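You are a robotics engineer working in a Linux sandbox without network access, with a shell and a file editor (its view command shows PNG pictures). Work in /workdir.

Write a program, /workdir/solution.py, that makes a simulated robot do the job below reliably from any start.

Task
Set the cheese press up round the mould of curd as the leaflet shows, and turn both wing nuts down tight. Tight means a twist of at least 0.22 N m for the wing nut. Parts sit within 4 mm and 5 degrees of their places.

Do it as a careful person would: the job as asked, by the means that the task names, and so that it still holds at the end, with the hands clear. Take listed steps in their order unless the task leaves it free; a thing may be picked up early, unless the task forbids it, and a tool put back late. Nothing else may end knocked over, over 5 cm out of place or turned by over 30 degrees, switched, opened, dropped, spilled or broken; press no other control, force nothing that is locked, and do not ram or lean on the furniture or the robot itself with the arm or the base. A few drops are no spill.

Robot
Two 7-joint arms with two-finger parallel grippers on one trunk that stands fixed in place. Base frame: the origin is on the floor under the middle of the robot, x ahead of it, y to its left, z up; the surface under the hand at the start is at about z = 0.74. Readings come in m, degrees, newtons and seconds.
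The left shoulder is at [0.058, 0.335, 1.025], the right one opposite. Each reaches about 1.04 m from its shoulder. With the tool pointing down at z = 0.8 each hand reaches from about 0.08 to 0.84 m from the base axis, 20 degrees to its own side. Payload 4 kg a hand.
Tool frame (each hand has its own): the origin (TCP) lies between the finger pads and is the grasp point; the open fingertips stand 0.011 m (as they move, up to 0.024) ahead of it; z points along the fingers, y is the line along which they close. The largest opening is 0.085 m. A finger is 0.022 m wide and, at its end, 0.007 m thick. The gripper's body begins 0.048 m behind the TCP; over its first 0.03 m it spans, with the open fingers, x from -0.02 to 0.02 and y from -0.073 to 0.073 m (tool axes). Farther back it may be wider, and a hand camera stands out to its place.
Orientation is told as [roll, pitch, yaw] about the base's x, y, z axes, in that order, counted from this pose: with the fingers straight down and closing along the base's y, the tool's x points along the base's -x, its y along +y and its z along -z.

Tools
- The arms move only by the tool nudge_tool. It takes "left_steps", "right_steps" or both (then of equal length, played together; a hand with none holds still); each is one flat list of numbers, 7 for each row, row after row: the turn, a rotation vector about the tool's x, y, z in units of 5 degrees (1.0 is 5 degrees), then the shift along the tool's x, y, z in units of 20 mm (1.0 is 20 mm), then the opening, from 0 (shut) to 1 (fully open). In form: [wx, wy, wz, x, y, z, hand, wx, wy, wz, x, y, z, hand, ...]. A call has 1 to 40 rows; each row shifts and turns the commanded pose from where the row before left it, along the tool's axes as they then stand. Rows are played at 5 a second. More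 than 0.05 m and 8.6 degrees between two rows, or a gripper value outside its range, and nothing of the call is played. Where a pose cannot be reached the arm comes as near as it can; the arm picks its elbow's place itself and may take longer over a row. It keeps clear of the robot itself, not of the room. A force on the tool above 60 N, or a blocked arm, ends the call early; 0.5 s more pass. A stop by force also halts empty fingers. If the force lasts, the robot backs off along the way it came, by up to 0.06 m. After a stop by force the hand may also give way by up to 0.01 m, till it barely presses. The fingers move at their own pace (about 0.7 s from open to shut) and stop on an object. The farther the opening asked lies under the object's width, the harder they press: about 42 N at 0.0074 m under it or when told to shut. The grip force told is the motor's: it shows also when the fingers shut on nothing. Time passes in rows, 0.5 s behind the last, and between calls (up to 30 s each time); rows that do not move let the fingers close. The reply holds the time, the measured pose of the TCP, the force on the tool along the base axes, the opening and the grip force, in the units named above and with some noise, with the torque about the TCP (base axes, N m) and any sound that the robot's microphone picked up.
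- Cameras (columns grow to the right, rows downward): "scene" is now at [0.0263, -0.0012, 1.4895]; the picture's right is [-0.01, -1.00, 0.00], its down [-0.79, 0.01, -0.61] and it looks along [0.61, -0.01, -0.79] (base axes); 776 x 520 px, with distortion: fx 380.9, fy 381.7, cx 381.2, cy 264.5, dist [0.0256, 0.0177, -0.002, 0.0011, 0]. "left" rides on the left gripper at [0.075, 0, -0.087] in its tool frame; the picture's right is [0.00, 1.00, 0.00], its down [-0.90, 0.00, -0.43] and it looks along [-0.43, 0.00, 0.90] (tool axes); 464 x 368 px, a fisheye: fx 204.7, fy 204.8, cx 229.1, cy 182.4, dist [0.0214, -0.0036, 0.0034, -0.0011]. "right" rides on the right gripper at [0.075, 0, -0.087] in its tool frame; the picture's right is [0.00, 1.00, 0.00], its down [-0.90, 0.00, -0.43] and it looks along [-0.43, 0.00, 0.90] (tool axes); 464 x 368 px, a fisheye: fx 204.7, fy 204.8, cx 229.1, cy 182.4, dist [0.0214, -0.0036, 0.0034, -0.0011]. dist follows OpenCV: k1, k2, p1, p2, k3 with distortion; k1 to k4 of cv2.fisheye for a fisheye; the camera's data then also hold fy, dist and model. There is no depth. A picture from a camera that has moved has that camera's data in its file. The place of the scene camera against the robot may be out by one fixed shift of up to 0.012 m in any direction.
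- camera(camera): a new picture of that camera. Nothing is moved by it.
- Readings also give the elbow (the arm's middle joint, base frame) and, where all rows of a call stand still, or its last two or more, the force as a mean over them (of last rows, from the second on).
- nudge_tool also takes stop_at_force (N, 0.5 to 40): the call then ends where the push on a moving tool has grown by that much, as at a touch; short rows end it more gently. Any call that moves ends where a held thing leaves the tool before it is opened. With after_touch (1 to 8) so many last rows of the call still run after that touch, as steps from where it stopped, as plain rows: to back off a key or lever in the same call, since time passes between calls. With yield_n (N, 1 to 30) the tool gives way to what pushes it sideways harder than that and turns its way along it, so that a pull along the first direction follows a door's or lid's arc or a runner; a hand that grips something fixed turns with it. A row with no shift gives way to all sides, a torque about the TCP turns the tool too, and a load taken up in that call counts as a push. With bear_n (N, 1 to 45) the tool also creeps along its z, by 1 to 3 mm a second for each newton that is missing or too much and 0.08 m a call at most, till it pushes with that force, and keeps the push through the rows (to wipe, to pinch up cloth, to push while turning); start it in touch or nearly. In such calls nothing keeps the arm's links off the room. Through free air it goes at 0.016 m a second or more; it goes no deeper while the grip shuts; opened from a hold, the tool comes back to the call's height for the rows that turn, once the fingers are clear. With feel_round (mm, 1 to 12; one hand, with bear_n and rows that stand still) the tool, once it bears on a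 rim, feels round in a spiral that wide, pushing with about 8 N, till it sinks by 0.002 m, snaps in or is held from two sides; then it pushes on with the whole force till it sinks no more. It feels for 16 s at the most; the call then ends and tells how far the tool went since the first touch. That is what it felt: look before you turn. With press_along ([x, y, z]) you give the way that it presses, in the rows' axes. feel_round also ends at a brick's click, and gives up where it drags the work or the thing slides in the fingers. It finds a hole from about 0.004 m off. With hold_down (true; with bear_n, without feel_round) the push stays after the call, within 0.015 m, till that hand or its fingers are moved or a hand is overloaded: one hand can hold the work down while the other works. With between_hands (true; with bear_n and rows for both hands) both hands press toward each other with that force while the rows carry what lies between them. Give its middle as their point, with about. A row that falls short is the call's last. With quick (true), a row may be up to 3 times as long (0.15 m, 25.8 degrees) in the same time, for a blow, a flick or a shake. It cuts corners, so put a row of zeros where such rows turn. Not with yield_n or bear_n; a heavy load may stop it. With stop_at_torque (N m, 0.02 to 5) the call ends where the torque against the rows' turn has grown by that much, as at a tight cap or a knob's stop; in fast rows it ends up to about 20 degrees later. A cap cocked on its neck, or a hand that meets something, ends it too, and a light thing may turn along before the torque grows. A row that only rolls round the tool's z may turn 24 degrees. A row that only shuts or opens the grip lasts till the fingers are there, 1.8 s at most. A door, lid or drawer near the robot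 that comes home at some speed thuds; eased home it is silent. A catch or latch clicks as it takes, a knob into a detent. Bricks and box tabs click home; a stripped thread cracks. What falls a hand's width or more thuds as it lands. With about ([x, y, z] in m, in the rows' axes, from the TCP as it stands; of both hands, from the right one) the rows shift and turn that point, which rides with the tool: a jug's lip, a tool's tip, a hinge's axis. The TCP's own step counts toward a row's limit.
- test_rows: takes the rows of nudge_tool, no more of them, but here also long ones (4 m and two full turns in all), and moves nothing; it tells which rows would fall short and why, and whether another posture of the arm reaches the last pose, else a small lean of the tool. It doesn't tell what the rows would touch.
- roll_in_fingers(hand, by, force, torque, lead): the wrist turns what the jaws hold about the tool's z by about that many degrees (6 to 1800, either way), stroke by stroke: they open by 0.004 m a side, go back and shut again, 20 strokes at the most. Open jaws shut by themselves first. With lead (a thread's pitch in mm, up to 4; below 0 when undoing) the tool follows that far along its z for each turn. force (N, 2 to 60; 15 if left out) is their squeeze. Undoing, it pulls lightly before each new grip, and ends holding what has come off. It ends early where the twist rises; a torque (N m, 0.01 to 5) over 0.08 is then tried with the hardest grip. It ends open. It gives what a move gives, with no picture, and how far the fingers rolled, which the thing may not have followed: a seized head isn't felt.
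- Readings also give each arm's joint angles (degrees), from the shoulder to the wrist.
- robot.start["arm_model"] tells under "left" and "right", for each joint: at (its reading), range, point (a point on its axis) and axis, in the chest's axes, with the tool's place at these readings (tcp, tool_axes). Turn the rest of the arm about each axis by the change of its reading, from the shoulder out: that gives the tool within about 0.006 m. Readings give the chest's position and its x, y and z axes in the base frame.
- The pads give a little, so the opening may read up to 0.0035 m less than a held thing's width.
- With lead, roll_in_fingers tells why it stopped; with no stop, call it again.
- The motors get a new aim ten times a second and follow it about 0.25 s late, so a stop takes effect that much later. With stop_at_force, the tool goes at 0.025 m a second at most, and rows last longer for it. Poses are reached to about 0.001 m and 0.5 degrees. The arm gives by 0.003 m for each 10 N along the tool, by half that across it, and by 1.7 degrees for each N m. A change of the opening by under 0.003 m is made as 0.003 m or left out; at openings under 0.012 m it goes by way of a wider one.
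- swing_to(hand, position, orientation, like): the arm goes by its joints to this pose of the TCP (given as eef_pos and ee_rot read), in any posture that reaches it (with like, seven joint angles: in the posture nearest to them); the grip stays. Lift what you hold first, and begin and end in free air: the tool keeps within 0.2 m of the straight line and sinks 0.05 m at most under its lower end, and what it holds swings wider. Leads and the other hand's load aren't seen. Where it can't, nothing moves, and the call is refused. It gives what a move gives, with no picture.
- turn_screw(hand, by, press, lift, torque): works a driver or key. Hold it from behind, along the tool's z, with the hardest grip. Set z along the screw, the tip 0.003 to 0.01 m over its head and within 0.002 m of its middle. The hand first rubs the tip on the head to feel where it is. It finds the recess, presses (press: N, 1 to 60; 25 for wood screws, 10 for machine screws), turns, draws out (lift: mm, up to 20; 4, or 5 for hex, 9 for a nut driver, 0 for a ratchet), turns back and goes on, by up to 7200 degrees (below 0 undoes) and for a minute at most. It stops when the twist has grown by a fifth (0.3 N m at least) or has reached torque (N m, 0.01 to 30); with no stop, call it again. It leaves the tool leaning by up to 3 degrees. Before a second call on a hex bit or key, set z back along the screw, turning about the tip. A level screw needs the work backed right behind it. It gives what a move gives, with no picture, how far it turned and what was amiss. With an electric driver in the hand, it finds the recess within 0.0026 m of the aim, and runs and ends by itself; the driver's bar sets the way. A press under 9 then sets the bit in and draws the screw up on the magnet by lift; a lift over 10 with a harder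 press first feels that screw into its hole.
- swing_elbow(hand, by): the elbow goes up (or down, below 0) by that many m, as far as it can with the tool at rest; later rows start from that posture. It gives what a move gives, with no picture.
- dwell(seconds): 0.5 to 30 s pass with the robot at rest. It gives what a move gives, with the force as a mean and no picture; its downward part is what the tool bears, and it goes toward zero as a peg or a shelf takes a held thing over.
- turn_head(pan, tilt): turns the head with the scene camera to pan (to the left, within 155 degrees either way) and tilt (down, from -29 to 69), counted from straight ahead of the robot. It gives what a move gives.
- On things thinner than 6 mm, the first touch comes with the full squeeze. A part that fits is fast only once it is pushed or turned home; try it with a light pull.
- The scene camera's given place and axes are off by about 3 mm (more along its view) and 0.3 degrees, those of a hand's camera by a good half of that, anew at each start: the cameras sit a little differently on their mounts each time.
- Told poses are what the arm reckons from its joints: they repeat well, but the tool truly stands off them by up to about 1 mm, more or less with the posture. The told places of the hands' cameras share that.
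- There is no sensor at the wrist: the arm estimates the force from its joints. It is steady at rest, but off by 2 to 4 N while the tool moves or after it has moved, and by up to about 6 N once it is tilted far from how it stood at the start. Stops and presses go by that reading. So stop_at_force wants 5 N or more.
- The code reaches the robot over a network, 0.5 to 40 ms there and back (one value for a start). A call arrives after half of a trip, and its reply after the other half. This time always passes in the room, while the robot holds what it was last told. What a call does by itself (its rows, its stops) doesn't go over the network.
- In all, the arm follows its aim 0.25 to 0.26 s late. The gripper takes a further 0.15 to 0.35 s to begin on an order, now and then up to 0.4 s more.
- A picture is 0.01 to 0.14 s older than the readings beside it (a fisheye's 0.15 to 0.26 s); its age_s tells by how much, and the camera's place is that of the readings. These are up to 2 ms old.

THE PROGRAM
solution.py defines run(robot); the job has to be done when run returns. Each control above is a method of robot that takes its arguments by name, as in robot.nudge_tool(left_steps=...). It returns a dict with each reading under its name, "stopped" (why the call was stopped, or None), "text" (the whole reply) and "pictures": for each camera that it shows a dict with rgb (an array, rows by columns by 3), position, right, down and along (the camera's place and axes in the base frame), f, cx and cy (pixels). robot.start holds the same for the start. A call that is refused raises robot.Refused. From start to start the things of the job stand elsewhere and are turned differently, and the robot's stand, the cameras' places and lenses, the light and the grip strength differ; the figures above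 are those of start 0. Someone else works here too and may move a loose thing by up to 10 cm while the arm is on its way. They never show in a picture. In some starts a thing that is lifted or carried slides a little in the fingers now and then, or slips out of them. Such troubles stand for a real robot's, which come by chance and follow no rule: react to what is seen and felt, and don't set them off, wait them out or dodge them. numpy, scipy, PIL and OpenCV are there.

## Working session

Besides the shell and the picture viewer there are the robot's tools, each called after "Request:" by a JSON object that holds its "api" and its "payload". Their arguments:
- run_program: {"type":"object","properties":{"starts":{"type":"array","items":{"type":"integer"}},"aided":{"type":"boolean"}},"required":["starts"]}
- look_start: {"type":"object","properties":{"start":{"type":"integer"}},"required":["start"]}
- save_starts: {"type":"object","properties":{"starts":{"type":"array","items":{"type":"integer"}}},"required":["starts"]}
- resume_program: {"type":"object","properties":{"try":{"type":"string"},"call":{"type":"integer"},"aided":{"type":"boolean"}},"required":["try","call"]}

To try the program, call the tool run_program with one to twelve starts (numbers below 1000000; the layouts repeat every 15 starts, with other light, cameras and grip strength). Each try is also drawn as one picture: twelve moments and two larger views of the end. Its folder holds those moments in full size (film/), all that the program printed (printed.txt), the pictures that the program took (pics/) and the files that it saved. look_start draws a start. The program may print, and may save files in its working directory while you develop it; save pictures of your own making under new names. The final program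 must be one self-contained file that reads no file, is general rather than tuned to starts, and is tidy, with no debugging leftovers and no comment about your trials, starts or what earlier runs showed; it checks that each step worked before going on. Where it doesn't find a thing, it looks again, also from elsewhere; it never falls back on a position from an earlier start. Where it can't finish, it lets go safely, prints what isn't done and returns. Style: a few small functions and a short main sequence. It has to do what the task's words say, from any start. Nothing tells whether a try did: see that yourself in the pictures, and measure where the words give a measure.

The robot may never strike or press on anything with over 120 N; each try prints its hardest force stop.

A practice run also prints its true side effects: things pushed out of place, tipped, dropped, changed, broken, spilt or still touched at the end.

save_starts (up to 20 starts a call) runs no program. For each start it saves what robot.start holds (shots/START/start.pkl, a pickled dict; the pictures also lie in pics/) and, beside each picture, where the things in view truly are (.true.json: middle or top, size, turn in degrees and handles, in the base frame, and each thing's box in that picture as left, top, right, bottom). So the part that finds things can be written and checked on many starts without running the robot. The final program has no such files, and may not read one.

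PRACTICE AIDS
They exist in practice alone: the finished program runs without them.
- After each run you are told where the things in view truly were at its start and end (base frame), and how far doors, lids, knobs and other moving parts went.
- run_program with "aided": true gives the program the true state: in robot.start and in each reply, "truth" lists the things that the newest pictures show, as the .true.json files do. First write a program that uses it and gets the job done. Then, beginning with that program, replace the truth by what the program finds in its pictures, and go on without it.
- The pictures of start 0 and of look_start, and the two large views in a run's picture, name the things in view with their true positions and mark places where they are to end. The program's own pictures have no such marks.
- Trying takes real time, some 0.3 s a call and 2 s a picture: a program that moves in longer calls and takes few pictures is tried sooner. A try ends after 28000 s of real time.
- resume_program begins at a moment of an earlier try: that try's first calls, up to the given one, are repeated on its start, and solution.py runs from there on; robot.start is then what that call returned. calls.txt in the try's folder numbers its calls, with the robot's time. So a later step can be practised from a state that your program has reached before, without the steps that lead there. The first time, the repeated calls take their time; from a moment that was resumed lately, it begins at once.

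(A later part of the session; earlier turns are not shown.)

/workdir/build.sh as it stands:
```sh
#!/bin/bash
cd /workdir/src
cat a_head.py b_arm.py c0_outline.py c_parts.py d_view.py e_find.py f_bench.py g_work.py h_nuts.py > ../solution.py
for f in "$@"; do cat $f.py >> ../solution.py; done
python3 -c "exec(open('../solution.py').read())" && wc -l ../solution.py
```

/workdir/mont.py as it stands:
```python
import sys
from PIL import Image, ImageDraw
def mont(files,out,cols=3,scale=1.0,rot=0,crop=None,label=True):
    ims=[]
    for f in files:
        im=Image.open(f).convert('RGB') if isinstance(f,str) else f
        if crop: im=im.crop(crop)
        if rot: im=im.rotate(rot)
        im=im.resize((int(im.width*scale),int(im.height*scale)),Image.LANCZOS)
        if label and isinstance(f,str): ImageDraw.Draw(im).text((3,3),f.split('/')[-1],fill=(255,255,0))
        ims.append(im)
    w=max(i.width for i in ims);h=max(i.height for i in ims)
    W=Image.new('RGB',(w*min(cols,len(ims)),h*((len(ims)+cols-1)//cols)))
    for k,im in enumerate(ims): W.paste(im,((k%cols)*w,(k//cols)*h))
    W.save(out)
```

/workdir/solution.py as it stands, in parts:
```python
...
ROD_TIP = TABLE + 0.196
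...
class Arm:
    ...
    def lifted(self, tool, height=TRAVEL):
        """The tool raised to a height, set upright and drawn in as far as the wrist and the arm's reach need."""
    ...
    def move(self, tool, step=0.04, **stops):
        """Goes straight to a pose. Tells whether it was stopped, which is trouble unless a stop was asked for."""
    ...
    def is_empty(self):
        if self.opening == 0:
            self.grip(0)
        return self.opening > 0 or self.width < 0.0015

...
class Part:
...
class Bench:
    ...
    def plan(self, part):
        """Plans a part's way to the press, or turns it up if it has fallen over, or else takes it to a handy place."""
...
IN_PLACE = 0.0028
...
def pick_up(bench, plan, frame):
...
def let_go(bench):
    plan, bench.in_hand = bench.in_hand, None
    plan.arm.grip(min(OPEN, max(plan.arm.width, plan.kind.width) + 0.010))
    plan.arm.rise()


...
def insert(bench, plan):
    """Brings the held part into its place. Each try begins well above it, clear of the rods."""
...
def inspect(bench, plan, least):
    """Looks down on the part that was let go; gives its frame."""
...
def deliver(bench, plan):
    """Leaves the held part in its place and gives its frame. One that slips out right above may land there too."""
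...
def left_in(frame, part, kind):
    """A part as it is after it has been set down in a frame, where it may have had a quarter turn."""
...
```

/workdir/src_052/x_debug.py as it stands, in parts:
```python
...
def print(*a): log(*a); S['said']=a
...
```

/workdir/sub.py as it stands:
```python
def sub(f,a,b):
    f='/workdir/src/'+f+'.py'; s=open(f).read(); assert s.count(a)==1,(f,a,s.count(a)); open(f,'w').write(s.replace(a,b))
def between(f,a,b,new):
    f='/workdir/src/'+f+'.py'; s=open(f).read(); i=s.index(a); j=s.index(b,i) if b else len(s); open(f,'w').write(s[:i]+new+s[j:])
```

View /workdir/pics/m.png

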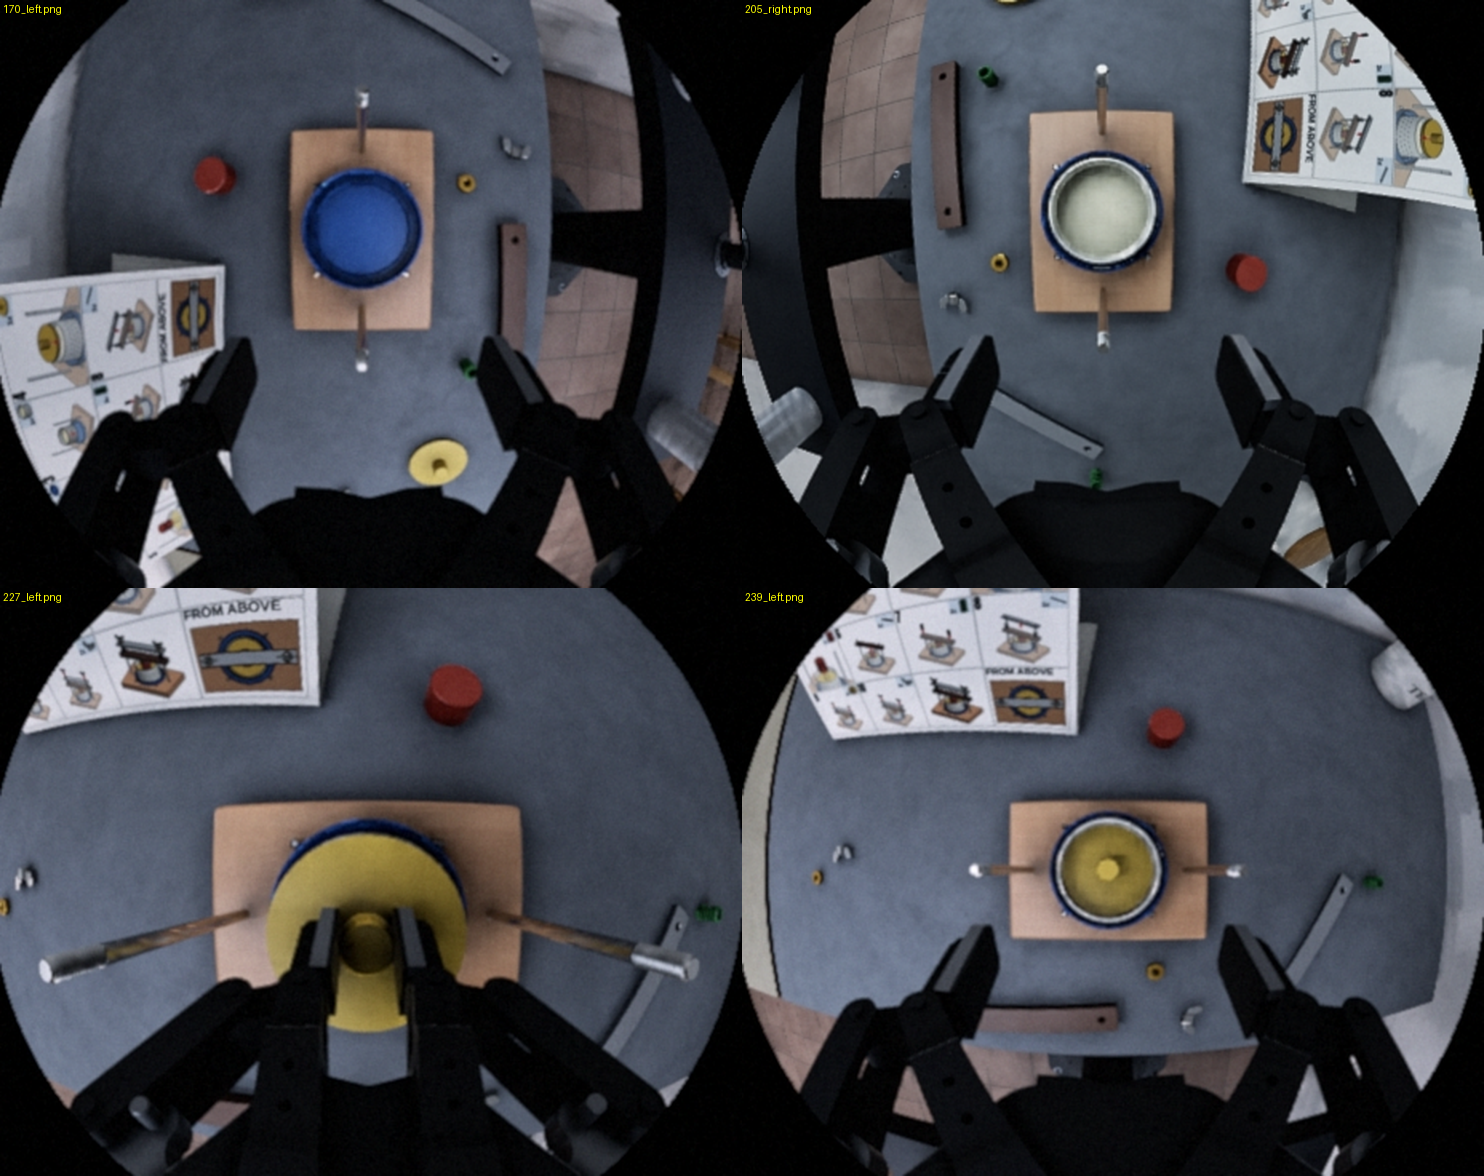

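```bash
cd /workdir && python3 - <<'E'
from sub import *
between('g_work',"def deliver(","def left_in(",'''def deliver(bench, plan, askew):
    """Leaves a part in its place and gives its frame. One that slips out right above may land there too."""
    arm, least = plan.arm, 0.28
    try:
        if askew is not None:
            arm.move(arm.lifted(askew @ plan.hold))
            pick_up(bench, plan, askew)
        insert(bench, plan)
    except Trouble:
        if not arm.is_empty() or np.linalg.norm((plan.goal @ plan.hold - arm.pose)[:2, 3]) > 0.012:
            raise
        least = 0.42
    if bench.in_hand:
        let_go(bench)
    return inspect(bench, plan, least)


def mount(bench, plan):
    """Sets the held part on the press; one that is not held in place by a rod is set again if it sits askew."""
    frame = None
    for _ in range(3):
        frame = deliver(bench, plan, frame)
        if plan.kind.entry == ROD_TIP or np.linalg.norm((frame - plan.goal)[:2, 3]) < IN_PLACE:
            break
    bench.placed.append(Part(plan.kind, np.linalg.inv(bench.base) @ frame))


''')
E
./build.sh && cp solution.py sol_053.py && rm -rf src_053 && cp -r src src_053 && awk 'length>120' solution.py; diff sol_052.py solution.py
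```

```text
1401 ../solution.py
1196,1198c1196,1198
< def deliver(bench, plan):
<     """Leaves the held part in its place and gives its frame. One that slips out right above may land there too."""
<     least = 0.28
---
> def deliver(bench, plan, askew):
>     """Leaves a part in its place and gives its frame. One that slips out right above may land there too."""
>     arm, least = plan.arm, 0.28
1199a1200,1202
>         if askew is not None:
>             arm.move(arm.lifted(askew @ plan.hold))
>             pick_up(bench, plan, askew)
1202c1205
<         if not plan.arm.is_empty() or np.linalg.norm((plan.goal @ plan.hold - plan.arm.pose)[:2, 3]) > 0.012:
---
>         if not arm.is_empty() or np.linalg.norm((plan.goal @ plan.hold - arm.pose)[:2, 3]) > 0.012:
1205c1208,1209
<     let_go(bench)
---
>     if bench.in_hand:
>         let_go(bench)
1211,1216c1215,1220
<     for last in (False, False, True):
<         frame = deliver(bench, plan)
<         if last or plan.kind.entry == ROD_TIP or np.linalg.norm((frame - plan.goal)[:2, 3]) < IN_PLACE:
<             return bench.placed.append(Part(plan.kind, np.linalg.inv(bench.base) @ frame))
<         plan.arm.move(plan.arm.lifted(frame @ plan.hold))
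<         pick_up(bench, plan, frame)
---
>     frame = None
>     for _ in range(3):
>         frame = deliver(bench, plan, frame)
>         if plan.kind.entry == ROD_TIP or np.linalg.norm((frame - plan.goal)[:2, 3]) < IN_PLACE:
>             break
>     bench.placed.append(Part(plan.kind, np.linalg.inv(bench.base) @ frame))
```

Request:
{"api": "run_program", "payload": {"starts": [164,165,166,168,169,170,171,173,175,176,178,179], "aided": false}}

```text
start 164: the program ran to its end; ended at 1774 s after 983 calls; force stops 0; side effects: none; picture: runs/053_start164/film.png
truly, at the start (base frame, m): whey dish middle [0.724, 0.225, 0.75], turned -104.0 degrees; cheese mould middle [0.761, -0.391, 0.77], turned 120.0 degrees; yellow pressing disc middle [0.547, 0.333, 0.755], turned 21.0 degrees; red pusher block middle [0.836, -0.069, 0.758], turned -164.0 degrees; wooden pressing bar middle [0.468, 0.096, 0.749], turned -86.0 degrees; metal top bar middle [0.561, -0.284, 0.745], turned 146.0 degrees; spring middle [0.524, 0.173, 0.756], turned 91.0 degrees; brass collar middle [0.651, 0.469, 0.744], turned 28.0 degrees; spring middle [0.646, -0.392, 0.756], turned 58.0 degrees; brass collar middle [0.534, -0.059, 0.744], turned 113.0 degrees; wing nut middle [0.687, 0.404, 0.748], turned -82.0 degrees; wing nut middle [0.467, -0.107, 0.748], turned -13.0 degrees; cheese press base middle [0.66, 0.0, 0.838], turned -90.0 degrees
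truly, at the end (base frame, m): whey dish middle [0.66, 0.0, 0.78], turned 134.0 degrees; cheese mould middle [0.659, 0.001, 0.803], turned -139.0 degrees; yellow pressing disc middle [0.66, 0.001, 0.822], turned -54.0 degrees; red pusher block middle [0.66, 0.001, 0.835], turned -166.0 degrees; wooden pressing bar middle [0.661, 0.001, 0.862], turned -90.0 degrees; metal top bar middle [0.661, 0.001, 0.908], turned -91.0 degrees; spring middle [0.663, 0.088, 0.887], turned 80.0 degrees; brass collar middle [0.66, -0.087, 0.917], turned -166.0 degrees; spring middle [0.659, -0.087, 0.886], turned -138.0 degrees; brass collar middle [0.662, 0.089, 0.918], turned -8.0 degrees; wing nut middle [0.659, -0.088, 0.932], turned -160.0 degrees; wing nut middle [0.661, 0.088, 0.933], turned 74.0 degrees
Trying again: the left arm was stopped in row 4 (left hand): the held thing left the tool.
Trying again: the right arm was stopped in row 1 (right hand): the held thing left the tool.
Trying again: the left arm was stopped (left hand): the held thing left the tool.
Trying again: the left arm was stopped in row 3 (left hand): the held thing left the tool.
Trying again: the left arm was stopped (left hand): the held thing left the tool.
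The press is set up and both wing nuts are tight.

start 165: the program ran to its end; ended at 1559 s after 873 calls; force stops 0; side effects: none; picture: runs/053_start165/film.png
truly, at the start (base frame, m): whey dish middle [0.64, 0.204, 0.75], turned 88.0 degrees; cheese mould middle [0.749, -0.221, 0.77], turned -160.0 degrees; yellow pressing disc middle [0.461, 0.346, 0.755], turned -84.0 degrees; red pusher block middle [0.783, -0.086, 0.758], turned 134.0 degrees; wooden pressing bar middle [0.432, 0.169, 0.749], turned -89.0 degrees; metal top bar middle [0.478, -0.106, 0.745], turned -92.0 degrees; spring middle [0.747, 0.24, 0.756], turned 60.0 degrees; brass collar middle [0.636, 0.324, 0.744], turned -44.0 degrees; spring middle [0.768, -0.434, 0.756], turned 33.0 degrees; brass collar middle [0.544, -0.189, 0.744], turned -26.0 degrees; wing nut middle [0.733, 0.324, 0.748], turned -125.0 degrees; wing nut middle [0.586, -0.414, 0.748], turned 43.0 degrees; cheese press base middle [0.61, 0.0, 0.838], turned -90.0 degrees; leaflet middle [0.901, 0.289, 0.873], turned -86.0 degrees
truly, at the end (base frame, m): whey dish middle [0.612, 0.001, 0.779], turned -75.0 degrees; cheese mould middle [0.612, 0.001, 0.803], turned -71.0 degrees; yellow pressing disc middle [0.611, 0.001, 0.822], turned -173.0 degrees; red pusher block middle [0.61, 0.001, 0.835], turned 135.0 degrees; wooden pressing bar middle [0.611, 0.0, 0.862], turned -90.0 degrees; metal top bar middle [0.61, 0.0, 0.908], turned -90.0 degrees; spring middle [0.612, 0.087, 0.887], turned -73.0 degrees; brass collar middle [0.612, 0.088, 0.918], turned 148.0 degrees; spring middle [0.61, -0.087, 0.886], turned -162.0 degrees; brass collar middle [0.61, -0.088, 0.917], turned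 -24.0 degrees; wing nut middle [0.61, -0.088, 0.932], turned -57.0 degrees; wing nut middle [0.611, 0.088, 0.933], turned 0.0 degrees
The press is set up and both wing nuts are tight.

start 166: the program ran to its end; ended at 1605 s after 904 calls; force stops 0; side effects: none; picture: runs/053_start166/film.png
truly, at the start (base frame, m): whey dish middle [0.681, 0.247, 0.75], turned -96.0 degrees; cheese mould middle [0.536, -0.422, 0.77], turned 97.0 degrees; yellow pressing disc middle [0.534, 0.212, 0.755], turned -87.0 degrees; red pusher block middle [0.475, 0.107, 0.758], turned 143.0 degrees; wooden pressing bar middle [0.417, 0.268, 0.749], turned 101.0 degrees; metal top bar middle [0.576, -0.25, 0.745], turned 31.0 degrees; spring middle [0.583, 0.342, 0.756], turned 96.0 degrees; brass collar middle [0.729, 0.368, 0.744], turned 63.0 degrees; spring middle [0.852, -0.248, 0.756], turned 172.0 degrees; brass collar middle [0.713, -0.176, 0.744], turned -139.0 degrees; wing nut middle [0.662, 0.353, 0.748], turned 155.0 degrees; wing nut middle [0.64, -0.435, 0.748], turned -61.0 degrees; cheese press base middle [0.61, 0.0, 0.838], turned -90.0 degrees
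truly, at the end (base frame, m): whey dish middle [0.611, 0.0, 0.779], turned 116.0 degrees; cheese mould middle [0.61, 0.0, 0.803], turned -81.0 degrees; yellow pressing disc middle [0.611, -0.001, 0.822], turned -144.0 degrees; red pusher block middle [0.611, -0.001, 0.835], turned 170.0 degrees; wooden pressing bar middle [0.611, 0.0, 0.862], turned -90.0 degrees; metal top bar middle [0.611, -0.001, 0.908], turned 90.0 degrees; spring middle [0.611, -0.088, 0.886], turned -69.0 degrees; brass collar middle [0.611, 0.088, 0.918], turned -88.0 degrees; spring middle [0.611, 0.089, 0.887], turned -97.0 degrees; brass collar middle [0.611, -0.088, 0.917], turned -111.0 degrees; wing nut middle [0.61, -0.088, 0.932], turned 115.0 degrees; wing nut middle [0.61, 0.088, 0.933], turned -57.0 degrees
Trying again: the left arm was stopped in row 3 (left hand): the held thing left the tool.
The press is set up and both wing nuts are tight.

start 168: the program ran to its end; ended at 2088 s after 1142 calls; force stops 0; side effects: none; picture: runs/053_start168/film.png
truly, at the start (base frame, m): whey dish middle [0.684, 0.205, 0.75], turned -100.0 degrees; cheese mould middle [0.691, -0.277, 0.77], turned 119.0 degrees; yellow pressing disc middle [0.521, 0.328, 0.755], turned 79.0 degrees; red pusher block middle [0.811, -0.303, 0.758], turned -19.0 degrees; wooden pressing bar middle [0.416, 0.238, 0.749], turned -103.0 degrees; metal top bar middle [0.438, -0.277, 0.745], turned 79.0 degrees; spring middle [0.54, 0.245, 0.756], turned -116.0 degrees; brass collar middle [0.705, 0.354, 0.744], turned -4.0 degrees; spring middle [0.41, 0.002, 0.756], turned 118.0 degrees; brass collar middle [0.547, -0.179, 0.744], turned 79.0 degrees; wing nut middle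 [0.623, 0.416, 0.748], turned 96.0 degrees; wing nut middle [0.838, -0.042, 0.748], turned 41.0 degrees; cheese press base middle [0.61, 0.0, 0.838], turned -90.0 degrees
truly, at the end (base frame, m): whey dish middle [0.61, 0.0, 0.78], turned 113.0 degrees; cheese mould middle [0.61, 0.0, 0.803], turned -152.0 degrees; yellow pressing disc middle [0.61, 0.0, 0.822], turned 7.0 degrees; red pusher block middle [0.609, 0.0, 0.835], turned 97.0 degrees; wooden pressing bar middle [0.61, -0.001, 0.862], turned 88.0 degrees; metal top bar middle [0.611, -0.001, 0.908], turned -92.0 degrees; spring middle [0.608, -0.089, 0.886], turned -160.0 degrees; brass collar middle [0.614, 0.086, 0.918], turned -172.0 degrees; spring middle [0.614, 0.088, 0.887], turned -127.0 degrees; brass collar middle [0.607, -0.09, 0.917], turned 79.0 degrees; wing nut middle [0.613, 0.087, 0.933], turned -158.0 degrees; wing nut middle [0.607, -0.089, 0.932], turned -5.0 degrees
Trying again: the left arm was stopped in row 3 (left hand): the held thing left the tool.
Trying again: the right arm was stopped in row 5 (right hand): the held thing left the tool.
Trying again: the right arm was stopped (right hand): the held thing left the tool.
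Trying again: the fingers missed the spring.
Trying again: the left arm was stopped in row 9 (left hand): the held thing left the tool.
Trying again: the fingers missed the wing nut.
Trying again: the fingers missed the wing nut.
The press is set up and both wing nuts are tight.

start 169: the program ran to its end; ended at 1803 s after 1021 calls; force stops 0; side effects: none; picture: runs/053_start169/film.png
truly, at the start (base frame, m): whey dish middle [0.717, 0.172, 0.75], turned -134.0 degrees; cheese mould middle [0.813, -0.143, 0.77], turned -16.0 degrees; yellow pressing disc middle [0.524, 0.345, 0.755], turned -173.0 degrees; red pusher block middle [0.839, -0.329, 0.758], turned 8.0 degrees; wooden pressing bar middle [0.464, 0.041, 0.749], turned -81.0 degrees; metal top bar middle [0.557, -0.294, 0.745], turned 99.0 degrees; spring middle [0.66, 0.368, 0.756], turned 19.0 degrees; brass collar middle [0.56, 0.134, 0.744], turned 118.0 degrees; spring middle [0.628, -0.237, 0.756], turned -133.0 degrees; brass collar middle [0.64, -0.321, 0.744], turned 34.0 degrees; wing nut middle [0.728, 0.305, 0.748], turned 178.0 degrees; wing nut middle [0.74, -0.251, 0.748], turned -105.0 degrees; cheese press base middle [0.61, -0.05, 0.838], turned -90.0 degrees; leaflet middle [0.934, 0.169, 0.873], turned -91.0 degrees
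truly, at the end (base frame, m): whey dish middle [0.612, -0.049, 0.779], turned 138.0 degrees; cheese mould middle [0.612, -0.049, 0.803], turned 44.0 degrees; yellow pressing disc middle [0.613, -0.049, 0.822], turned 112.0 degrees; red pusher block middle [0.612, -0.048, 0.835], turned -9.0 degrees; wooden pressing bar middle [0.611, -0.049, 0.862], turned -91.0 degrees; metal top bar middle [0.612, -0.05, 0.908], turned -90.0 degrees; spring middle [0.613, 0.039, 0.887], turned -154.0 degrees; brass collar middle [0.613, 0.038, 0.918], turned -162.0 degrees; spring middle [0.611, -0.138, 0.886], turned -122.0 degrees; brass collar middle [0.612, -0.138, 0.916], turned 137.0 degrees; wing nut middle [0.611, -0.138, 0.932], turned 90.0 degrees; wing nut middle [0.612, 0.038, 0.933], turned -89.0 degrees
Trying again: the right arm was stopped in row 3 (right hand): the held thing left the tool.
Trying again: the right arm was stopped (right hand): the held thing left the tool.
Trying again: the right arm was stopped (right hand): the held thing left the tool.
Trying again: the left arm was stopped in row 3 (left hand): the held thing left the tool.
The press is set up and both wing nuts are tight.

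start 170: the program ran to its end; ended at 1730 s after 958 calls; force stops 0; side effects: none; picture: runs/053_start170/film.png
truly, at the start (base frame, m): whey dish middle [0.773, 0.215, 0.75], turned -82.0 degrees; cheese mould middle [0.78, -0.393, 0.77], turned 16.0 degrees; yellow pressing disc middle [0.627, 0.149, 0.755], turned -81.0 degrees; red pusher block middle [0.638, -0.278, 0.758], turned 158.0 degrees; wooden pressing bar middle [0.514, 0.222, 0.749], turned 87.0 degrees; metal top bar middle [0.544, -0.342, 0.745], turned 108.0 degrees; spring middle [0.639, 0.311, 0.756], turned -144.0 degrees; brass collar middle [0.634, 0.254, 0.744], turned 64.0 degrees; spring middle [0.761, -0.3, 0.756], turned 29.0 degrees; brass collar middle [0.606, -0.492, 0.744], turned -48.0 degrees; wing nut middle [0.845, 0.02, 0.748], turned -70.0 degrees; wing nut middle [0.645, -0.379, 0.748], turned 79.0 degrees; cheese press base middle [0.71, -0.05, 0.838], turned -90.0 degrees
truly, at the end (base frame, m): whey dish middle [0.71, -0.05, 0.779], turned -172.0 degrees; cheese mould middle [0.711, -0.049, 0.803], turned 108.0 degrees; yellow pressing disc middle [0.711, -0.05, 0.822], turned -126.0 degrees; red pusher block middle [0.711, -0.051, 0.835], turned 99.0 degrees; wooden pressing bar middle [0.711, -0.049, 0.862], turned 90.0 degrees; metal top bar middle [0.711, -0.051, 0.908], turned -90.0 degrees; spring middle [0.712, -0.138, 0.886], turned 110.0 degrees; brass collar middle [0.711, 0.038, 0.918], turned -74.0 degrees; spring middle [0.711, 0.037, 0.887], turned -31.0 degrees; brass collar middle [0.711, -0.138, 0.916], turned 115.0 degrees; wing nut middle [0.711, 0.038, 0.933], turned 108.0 degrees; wing nut middle [0.711,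 -0.138, 0.932], turned 103.0 degrees
Trying again: the fingers missed the whey dish.
Trying again: the fingers missed the wing nut.
The press is set up and both wing nuts are tight.

start 171: the program ran to its end; ended at 1635 s after 878 calls; force stops 0; side effects: none; picture: runs/053_start171/film.png
truly, at the start (base frame, m): whey dish middle [0.645, 0.166, 0.75], turned -179.0 degrees; cheese mould middle [0.492, -0.27, 0.77], turned -47.0 degrees; yellow pressing disc middle [0.399, 0.238, 0.755], turned -40.0 degrees; red pusher block middle [0.781, -0.289, 0.758], turned 132.0 degrees; wooden pressing bar middle [0.348, 0.031, 0.749], turned 116.0 degrees; metal top bar middle [0.348, -0.281, 0.745], turned -68.0 degrees; spring middle [0.549, 0.259, 0.756], turned -52.0 degrees; brass collar middle [0.484, 0.128, 0.744], turned -63.0 degrees; spring middle [0.602, -0.304, 0.756], turned 1.0 degrees; brass collar middle [0.694, -0.145, 0.744], turned -152.0 degrees; wing nut middle [0.504, 0.384, 0.748], turned -146.0 degrees; wing nut middle [0.477, -0.412, 0.748], turned 110.0 degrees; cheese press base middle [0.51, -0.05, 0.838], turned -90.0 degrees; leaflet middle [0.847, 0.279, 0.873], turned -87.0 degrees
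truly, at the end (base frame, m): whey dish middle [0.51, -0.048, 0.78], turned 32.0 degrees; cheese mould middle [0.51, -0.048, 0.803], turned 101.0 degrees; yellow pressing disc middle [0.509, -0.049, 0.822], turned -115.0 degrees; red pusher block middle [0.509, -0.049, 0.835], turned 86.0 degrees; wooden pressing bar middle [0.51, -0.049, 0.862], turned 89.0 degrees; metal top bar middle [0.51, -0.049, 0.908], turned -90.0 degrees; spring middle [0.508, -0.138, 0.886], turned 129.0 degrees; brass collar middle [0.51, 0.038, 0.918], turned 55.0 degrees; spring middle [0.51, 0.04, 0.887], turned 154.0 degrees; brass collar middle [0.51, -0.137, 0.917], turned 86.0 degrees; wing nut middle [0.51, 0.038, 0.933], turned 58.0 degrees; wing nut middle [0.509, -0.138, 0.932], turned 163.0 degrees
Trying again: the fingers missed the metal bar.
The press is set up and both wing nuts are tight.

start 173: the program ran to its end; ended at 1841 s after 1041 calls; force stops 0; side effects: none; picture: runs/053_start173/film.png
truly, at the start (base frame, m): whey dish middle [0.637, 0.15, 0.75], turned -1.0 degrees; cheese mould middle [0.746, -0.195, 0.77], turned -2.0 degrees; yellow pressing disc middle [0.477, 0.149, 0.755], turned -40.0 degrees; red pusher block middle [0.495, -0.309, 0.758], turned 8.0 degrees; wooden pressing bar middle [0.364, 0.114, 0.749], turned -89.0 degrees; metal top bar middle [0.357, -0.224, 0.745], turned 90.0 degrees; spring middle [0.542, 0.245, 0.756], turned 175.0 degrees; brass collar middle [0.681, 0.269, 0.744], turned 23.0 degrees; spring middle [0.417, -0.308, 0.756], turned -98.0 degrees; brass collar middle [0.659, -0.421, 0.744], turned -70.0 degrees; wing nut middle [0.527, 0.335, 0.748], turned 108.0 degrees; wing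 nut middle [0.825, -0.419, 0.748], turned -138.0 degrees; cheese press base middle [0.56, -0.1, 0.838], turned -90.0 degrees
truly, at the end (base frame, m): whey dish middle [0.562, -0.1, 0.78], turned -149.0 degrees; cheese mould middle [0.561, -0.099, 0.803], turned 91.0 degrees; yellow pressing disc middle [0.561, -0.099, 0.822], turned -144.0 degrees; red pusher block middle [0.562, -0.098, 0.835], turned 11.0 degrees; wooden pressing bar middle [0.562, -0.099, 0.862], turned -90.0 degrees; metal top bar middle [0.562, -0.099, 0.908], turned 90.0 degrees; spring middle [0.561, -0.01, 0.887], turned -8.0 degrees; brass collar middle [0.561, -0.011, 0.918], turned -142.0 degrees; spring middle [0.562, -0.186, 0.886], turned 87.0 degrees; brass collar middle [0.563, -0.188, 0.917], turned 89.0 degrees; wing nut middle [0.561, -0.012, 0.933], turned 65.0 degrees; wing nut middle [0.562, -0.188, 0.932], turned 170.0 degrees
Trying again: the left arm was stopped (left hand): the held thing left the tool.
Trying again: something is in the way beside the metal bar.
Trying again: the left arm was stopped in row 4 (left hand): the held thing left the tool.
Trying again: the right arm was stopped in row 3 (right hand): the held thing left the tool.
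Trying again: the right arm was stopped (right hand): the held thing left the tool.
Trying again: the fingers missed the wing nut.
Trying again: the right arm was stopped in row 3 (right hand): the held thing left the tool.
The press is set up and both wing nuts are tight.

start 175: the program ran to its end; ended at 1702 s after 959 calls; force stops 0; side effects: none; picture: runs/053_start175/film.png
truly, at the start (base frame, m): whey dish middle [0.73, 0.401, 0.75], turned -92.0 degrees; cheese mould middle [0.455, -0.418, 0.77], turned -152.0 degrees; yellow pressing disc middle [0.632, 0.145, 0.755], turned -86.0 degrees; red pusher block middle [0.656, -0.396, 0.758], turned -98.0 degrees; wooden pressing bar middle [0.596, 0.328, 0.749], turned -72.0 degrees; metal top bar middle [0.452, -0.146, 0.745], turned -107.0 degrees; spring middle [0.826, 0.09, 0.756], turned -166.0 degrees; brass collar middle [0.812, -0.049, 0.744], turned 104.0 degrees; spring middle [0.631, -0.311, 0.756], turned -119.0 degrees; brass collar middle [0.724, -0.288, 0.744], turned 120.0 degrees; wing nut middle [0.508, 0.291, 0.748], turned 123.0 degrees; wing nut middle [0.631, -0.227, 0.748], turned 10.0 degrees; cheese press base middle [0.61, -0.05, 0.838], turned -90.0 degrees
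truly, at the end (base frame, m): whey dish middle [0.617, -0.054, 0.78], turned 176.0 degrees; cheese mould middle [0.615, -0.054, 0.803], turned 26.0 degrees; yellow pressing disc middle [0.615, -0.054, 0.823], turned 15.0 degrees; red pusher block middle [0.616, -0.055, 0.835], turned -26.0 degrees; wooden pressing bar middle [0.615, -0.055, 0.862], turned -93.0 degrees; metal top bar middle [0.616, -0.055, 0.908], turned -93.0 degrees; spring middle [0.62, 0.035, 0.887], turned 70.0 degrees; brass collar middle [0.612, -0.142, 0.917], turned -168.0 degrees; spring middle [0.611, -0.142, 0.886], turned 78.0 degrees; brass collar middle [0.621, 0.034, 0.918], turned 155.0 degrees; wing nut middle [0.62, 0.034, 0.933], turned 59.0 degrees; wing nut middle [0.611, -0.142, 0.932], turned -157.0 degrees
truly, parts that move: goods wagon rear wheel turns from 0 (shut) to 360 (open) degrees: -0 at the start, -0 to -0 on the way, -0 at the end; milk wagon rear wheel turns from 0 (shut) to 360 (open) degrees: -0 at the start, -0 to -0 on the way, -0 at the end
Trying again: the left arm was stopped in row 4 (left hand): the held thing left the tool.
Trying again: the right arm was stopped (right hand): the held thing left the tool.
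The press is set up and both wing nuts are tight.

start 176: the program ran to its end; ended at 1566 s after 873 calls; force stops 0; side effects: none; picture: runs/053_start176/film.png
truly, at the start (base frame, m): whey dish middle [0.625, 0.237, 0.75], turned -95.0 degrees; cheese mould middle [0.663, -0.197, 0.77], turned -76.0 degrees; yellow pressing disc middle [0.471, 0.185, 0.755], turned -103.0 degrees; red pusher block middle [0.429, -0.068, 0.758], turned -133.0 degrees; wooden pressing bar middle [0.355, 0.145, 0.749], turned -86.0 degrees; metal top bar middle [0.432, -0.225, 0.745], turned 85.0 degrees; spring middle [0.35, 0.337, 0.756], turned 87.0 degrees; brass collar middle [0.65, 0.436, 0.744], turned -138.0 degrees; spring middle [0.685, -0.037, 0.756], turned 79.0 degrees; brass collar middle [0.513, -0.381, 0.744], turned -62.0 degrees; wing nut middle [0.468, 0.342, 0.748], turned -139.0 degrees; wing nut middle [0.553, -0.279, 0.748], turned 18.0 degrees; cheese press base middle [0.56, 0.0, 0.838], turned -90.0 degrees
truly, at the end (base frame, m): whey dish middle [0.561, 0.001, 0.78], turned 102.0 degrees; cheese mould middle [0.56, 0.0, 0.803], turned 16.0 degrees; yellow pressing disc middle [0.56, -0.001, 0.822], turned -117.0 degrees; red pusher block middle [0.56, -0.001, 0.835], turned -148.0 degrees; wooden pressing bar middle [0.561, 0.0, 0.862], turned -90.0 degrees; metal top bar middle [0.561, 0.0, 0.908], turned -90.0 degrees; spring middle [0.562, -0.087, 0.886], turned -138.0 degrees; brass collar middle [0.562, 0.087, 0.918], turned 37.0 degrees; spring middle [0.561, 0.087, 0.887], turned -27.0 degrees; brass collar middle [0.561, -0.088, 0.917], turned 119.0 degrees; wing nut middle [0.561, 0.087, 0.933], turned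 60.0 degrees; wing nut middle [0.561, -0.089, 0.932], turned 165.0 degrees
The press is set up and both wing nuts are tight.

start 178: the program ran to its end; ended at 1706 s after 983 calls; force stops 0; side effects: none; picture: runs/053_start178/film.png
truly, at the start (base frame, m): whey dish middle [0.516, 0.112, 0.75], turned -18.0 degrees; cheese mould middle [0.742, -0.503, 0.77], turned 121.0 degrees; yellow pressing disc middle [0.411, 0.287, 0.755], turned -74.0 degrees; red pusher block middle [0.838, -0.16, 0.758], turned -119.0 degrees; wooden pressing bar middle [0.369, 0.017, 0.749], turned -72.0 degrees; metal top bar middle [0.401, -0.286, 0.745], turned -99.0 degrees; spring middle [0.69, 0.271, 0.756], turned -66.0 degrees; brass collar middle [0.726, -0.052, 0.744], turned -59.0 degrees; spring middle [0.533, -0.531, 0.756], turned 119.0 degrees; brass collar middle [0.62, -0.437, 0.744], turned 96.0 degrees; wing nut middle [0.535, 0.256, 0.748], turned -95.0 degrees; wing nut middle [0.603, -0.508, 0.748], turned 172.0 degrees; cheese press base middle [0.56, -0.1, 0.838], turned -90.0 degrees; leaflet middle [0.892, 0.162, 0.873], turned -86.0 degrees
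truly, at the end (base frame, m): whey dish middle [0.562, -0.1, 0.779], turned -4.0 degrees; cheese mould middle [0.562, -0.099, 0.803], turned -144.0 degrees; yellow pressing disc middle [0.561, -0.1, 0.822], turned -164.0 degrees; red pusher block middle [0.562, -0.1, 0.835], turned -119.0 degrees; wooden pressing bar middle [0.562, -0.099, 0.862], turned -90.0 degrees; metal top bar middle [0.562, -0.099, 0.908], turned 90.0 degrees; spring middle [0.563, -0.012, 0.887], turned 131.0 degrees; brass collar middle [0.562, -0.012, 0.918], turned 179.0 degrees; spring middle [0.562, -0.189, 0.886], turned -60.0 degrees; brass collar middle [0.562, -0.188, 0.916], turned -57.0 degrees; wing nut middle [0.562, -0.188, 0.932], turned 99.0 degrees; wing nut middle [0.561, -0.012, 0.933], turned 87.0 degrees
Trying again: something is in the way beside the wooden bar.
Trying again: the right arm was stopped in row 6 (right hand): the held thing left the tool.
The press is set up and both wing nuts are tight.

start 179: the program ran to its end; ended at 1600 s after 919 calls; force stops 0; side effects: none; picture: runs/053_start179/film.png
truly, at the start (base frame, m): whey dish middle [0.724, 0.225, 0.75], turned -104.0 degrees; cheese mould middle [0.761, -0.391, 0.77], turned 120.0 degrees; yellow pressing disc middle [0.547, 0.333, 0.755], turned 21.0 degrees; red pusher block middle [0.836, -0.069, 0.758], turned -164.0 degrees; wooden pressing bar middle [0.468, 0.096, 0.749], turned -86.0 degrees; metal top bar middle [0.561, -0.284, 0.745], turned 146.0 degrees; spring middle [0.524, 0.173, 0.756], turned 91.0 degrees; brass collar middle [0.651, 0.469, 0.744], turned 28.0 degrees; spring middle [0.646, -0.392, 0.756], turned 58.0 degrees; brass collar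 middle [0.534, -0.059, 0.744], turned 113.0 degrees; wing nut middle [0.687, 0.404, 0.748], turned -82.0 degrees; wing nut middle [0.467, -0.107, 0.748], turned -13.0 degrees; cheese press base middle [0.66, 0.0, 0.838], turned -90.0 degrees
truly, at the end (base frame, m): whey dish middle [0.66, 0.001, 0.78], turned 165.0 degrees; cheese mould middle [0.66, 0.001, 0.803], turned -146.0 degrees; yellow pressing disc middle [0.66, 0.001, 0.822], turned -53.0 degrees; red pusher block middle [0.661, 0.0, 0.835], turned -164.0 degrees; wooden pressing bar middle [0.66, 0.001, 0.862], turned -90.0 degrees; metal top bar middle [0.661, 0.001, 0.908], turned -90.0 degrees; spring middle [0.66, -0.087, 0.886], turned 90.0 degrees; brass collar middle [0.661, 0.089, 0.918], turned -151.0 degrees; spring middle [0.66, 0.089, 0.887], turned -137.0 degrees; brass collar middle [0.661, -0.088, 0.917], turned 12.0 degrees; wing nut middle [0.66, 0.088, 0.933], turned 76.0 degrees; wing nut middle [0.661, -0.088, 0.932], turned 6.0 degrees
The press is set up and both wing nuts are tight.
```

```bash
cd /workdir; cmp solution.py runs/053_start179/solution.py && cmp solution.py sol_053.py && echo same; grep -c "left the tool" runs/053_*/printed.txt | tr '\n' ' '; echo; cat runs/053_*/printed.txt | grep -c "left the tool"; cat runs/053_*/printed.txt | grep -c missed; cat runs/053_*/printed.txt | grep -c "in the way"; ls runs/053_start175/film; python3 - <<'E'
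from PIL import Image
import glob
from mont import mont
F=[sorted(glob.glob(d+'/film/*.png'))[-1] for d in sorted(glob.glob('runs/053_start*'))]
print(F[0],Image.open(F[0]).size)
s=460/Image.open(F[0]).width
mont(F,'pics/m.png',4,s,label=False)
E
```

```text
same
runs/053_start164/printed.txt:5 runs/053_start165/printed.txt:0 runs/053_start166/printed.txt:1 runs/053_start168/printed.txt:4 runs/053_start169/printed.txt:4 runs/053_start170/printed.txt:0 runs/053_start171/printed.txt:0 runs/053_start173/printed.txt:5 runs/053_start175/printed.txt:2 runs/053_start176/printed.txt:0 runs/053_start178/printed.txt:1 runs/053_start179/printed.txt:0 
22
7
2
00_0s.png
01_64s.png
02_99s.png
03_166s.png
04_264s.png
05_413s.png
06_568s.png
07_778s.png
08_965s.png
09_1190s.png
10_1409s.png
11_1702s.png
runs/053_start164/film/11_1774s.png (640, 400)
```

View /workdir/pics/m.png

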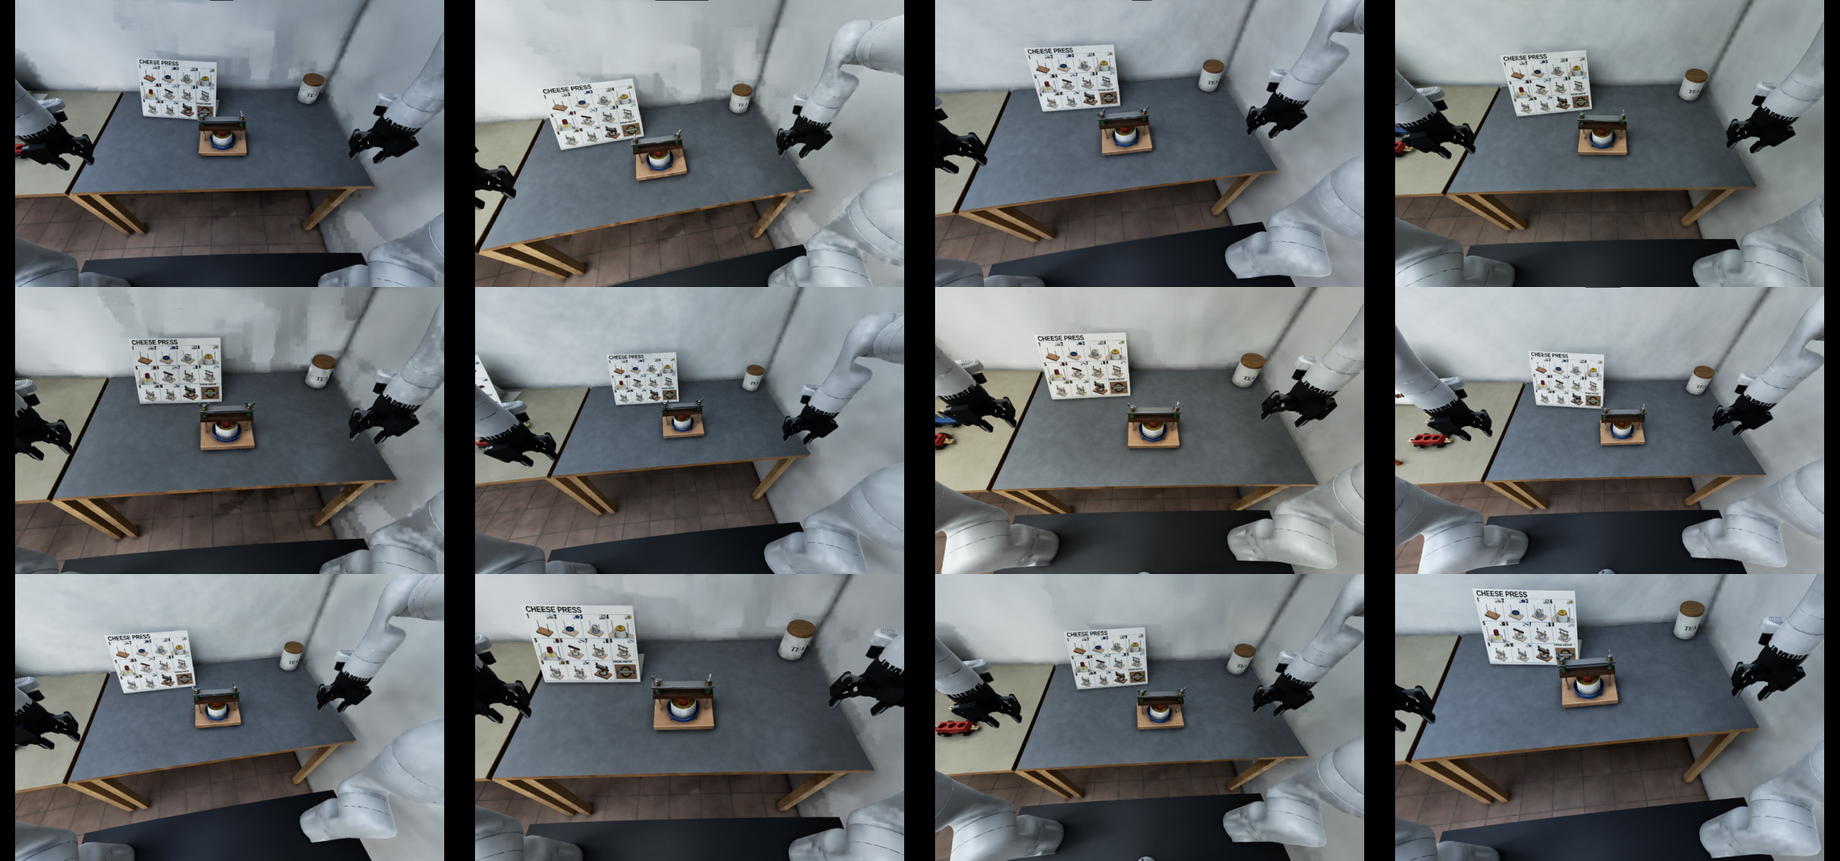

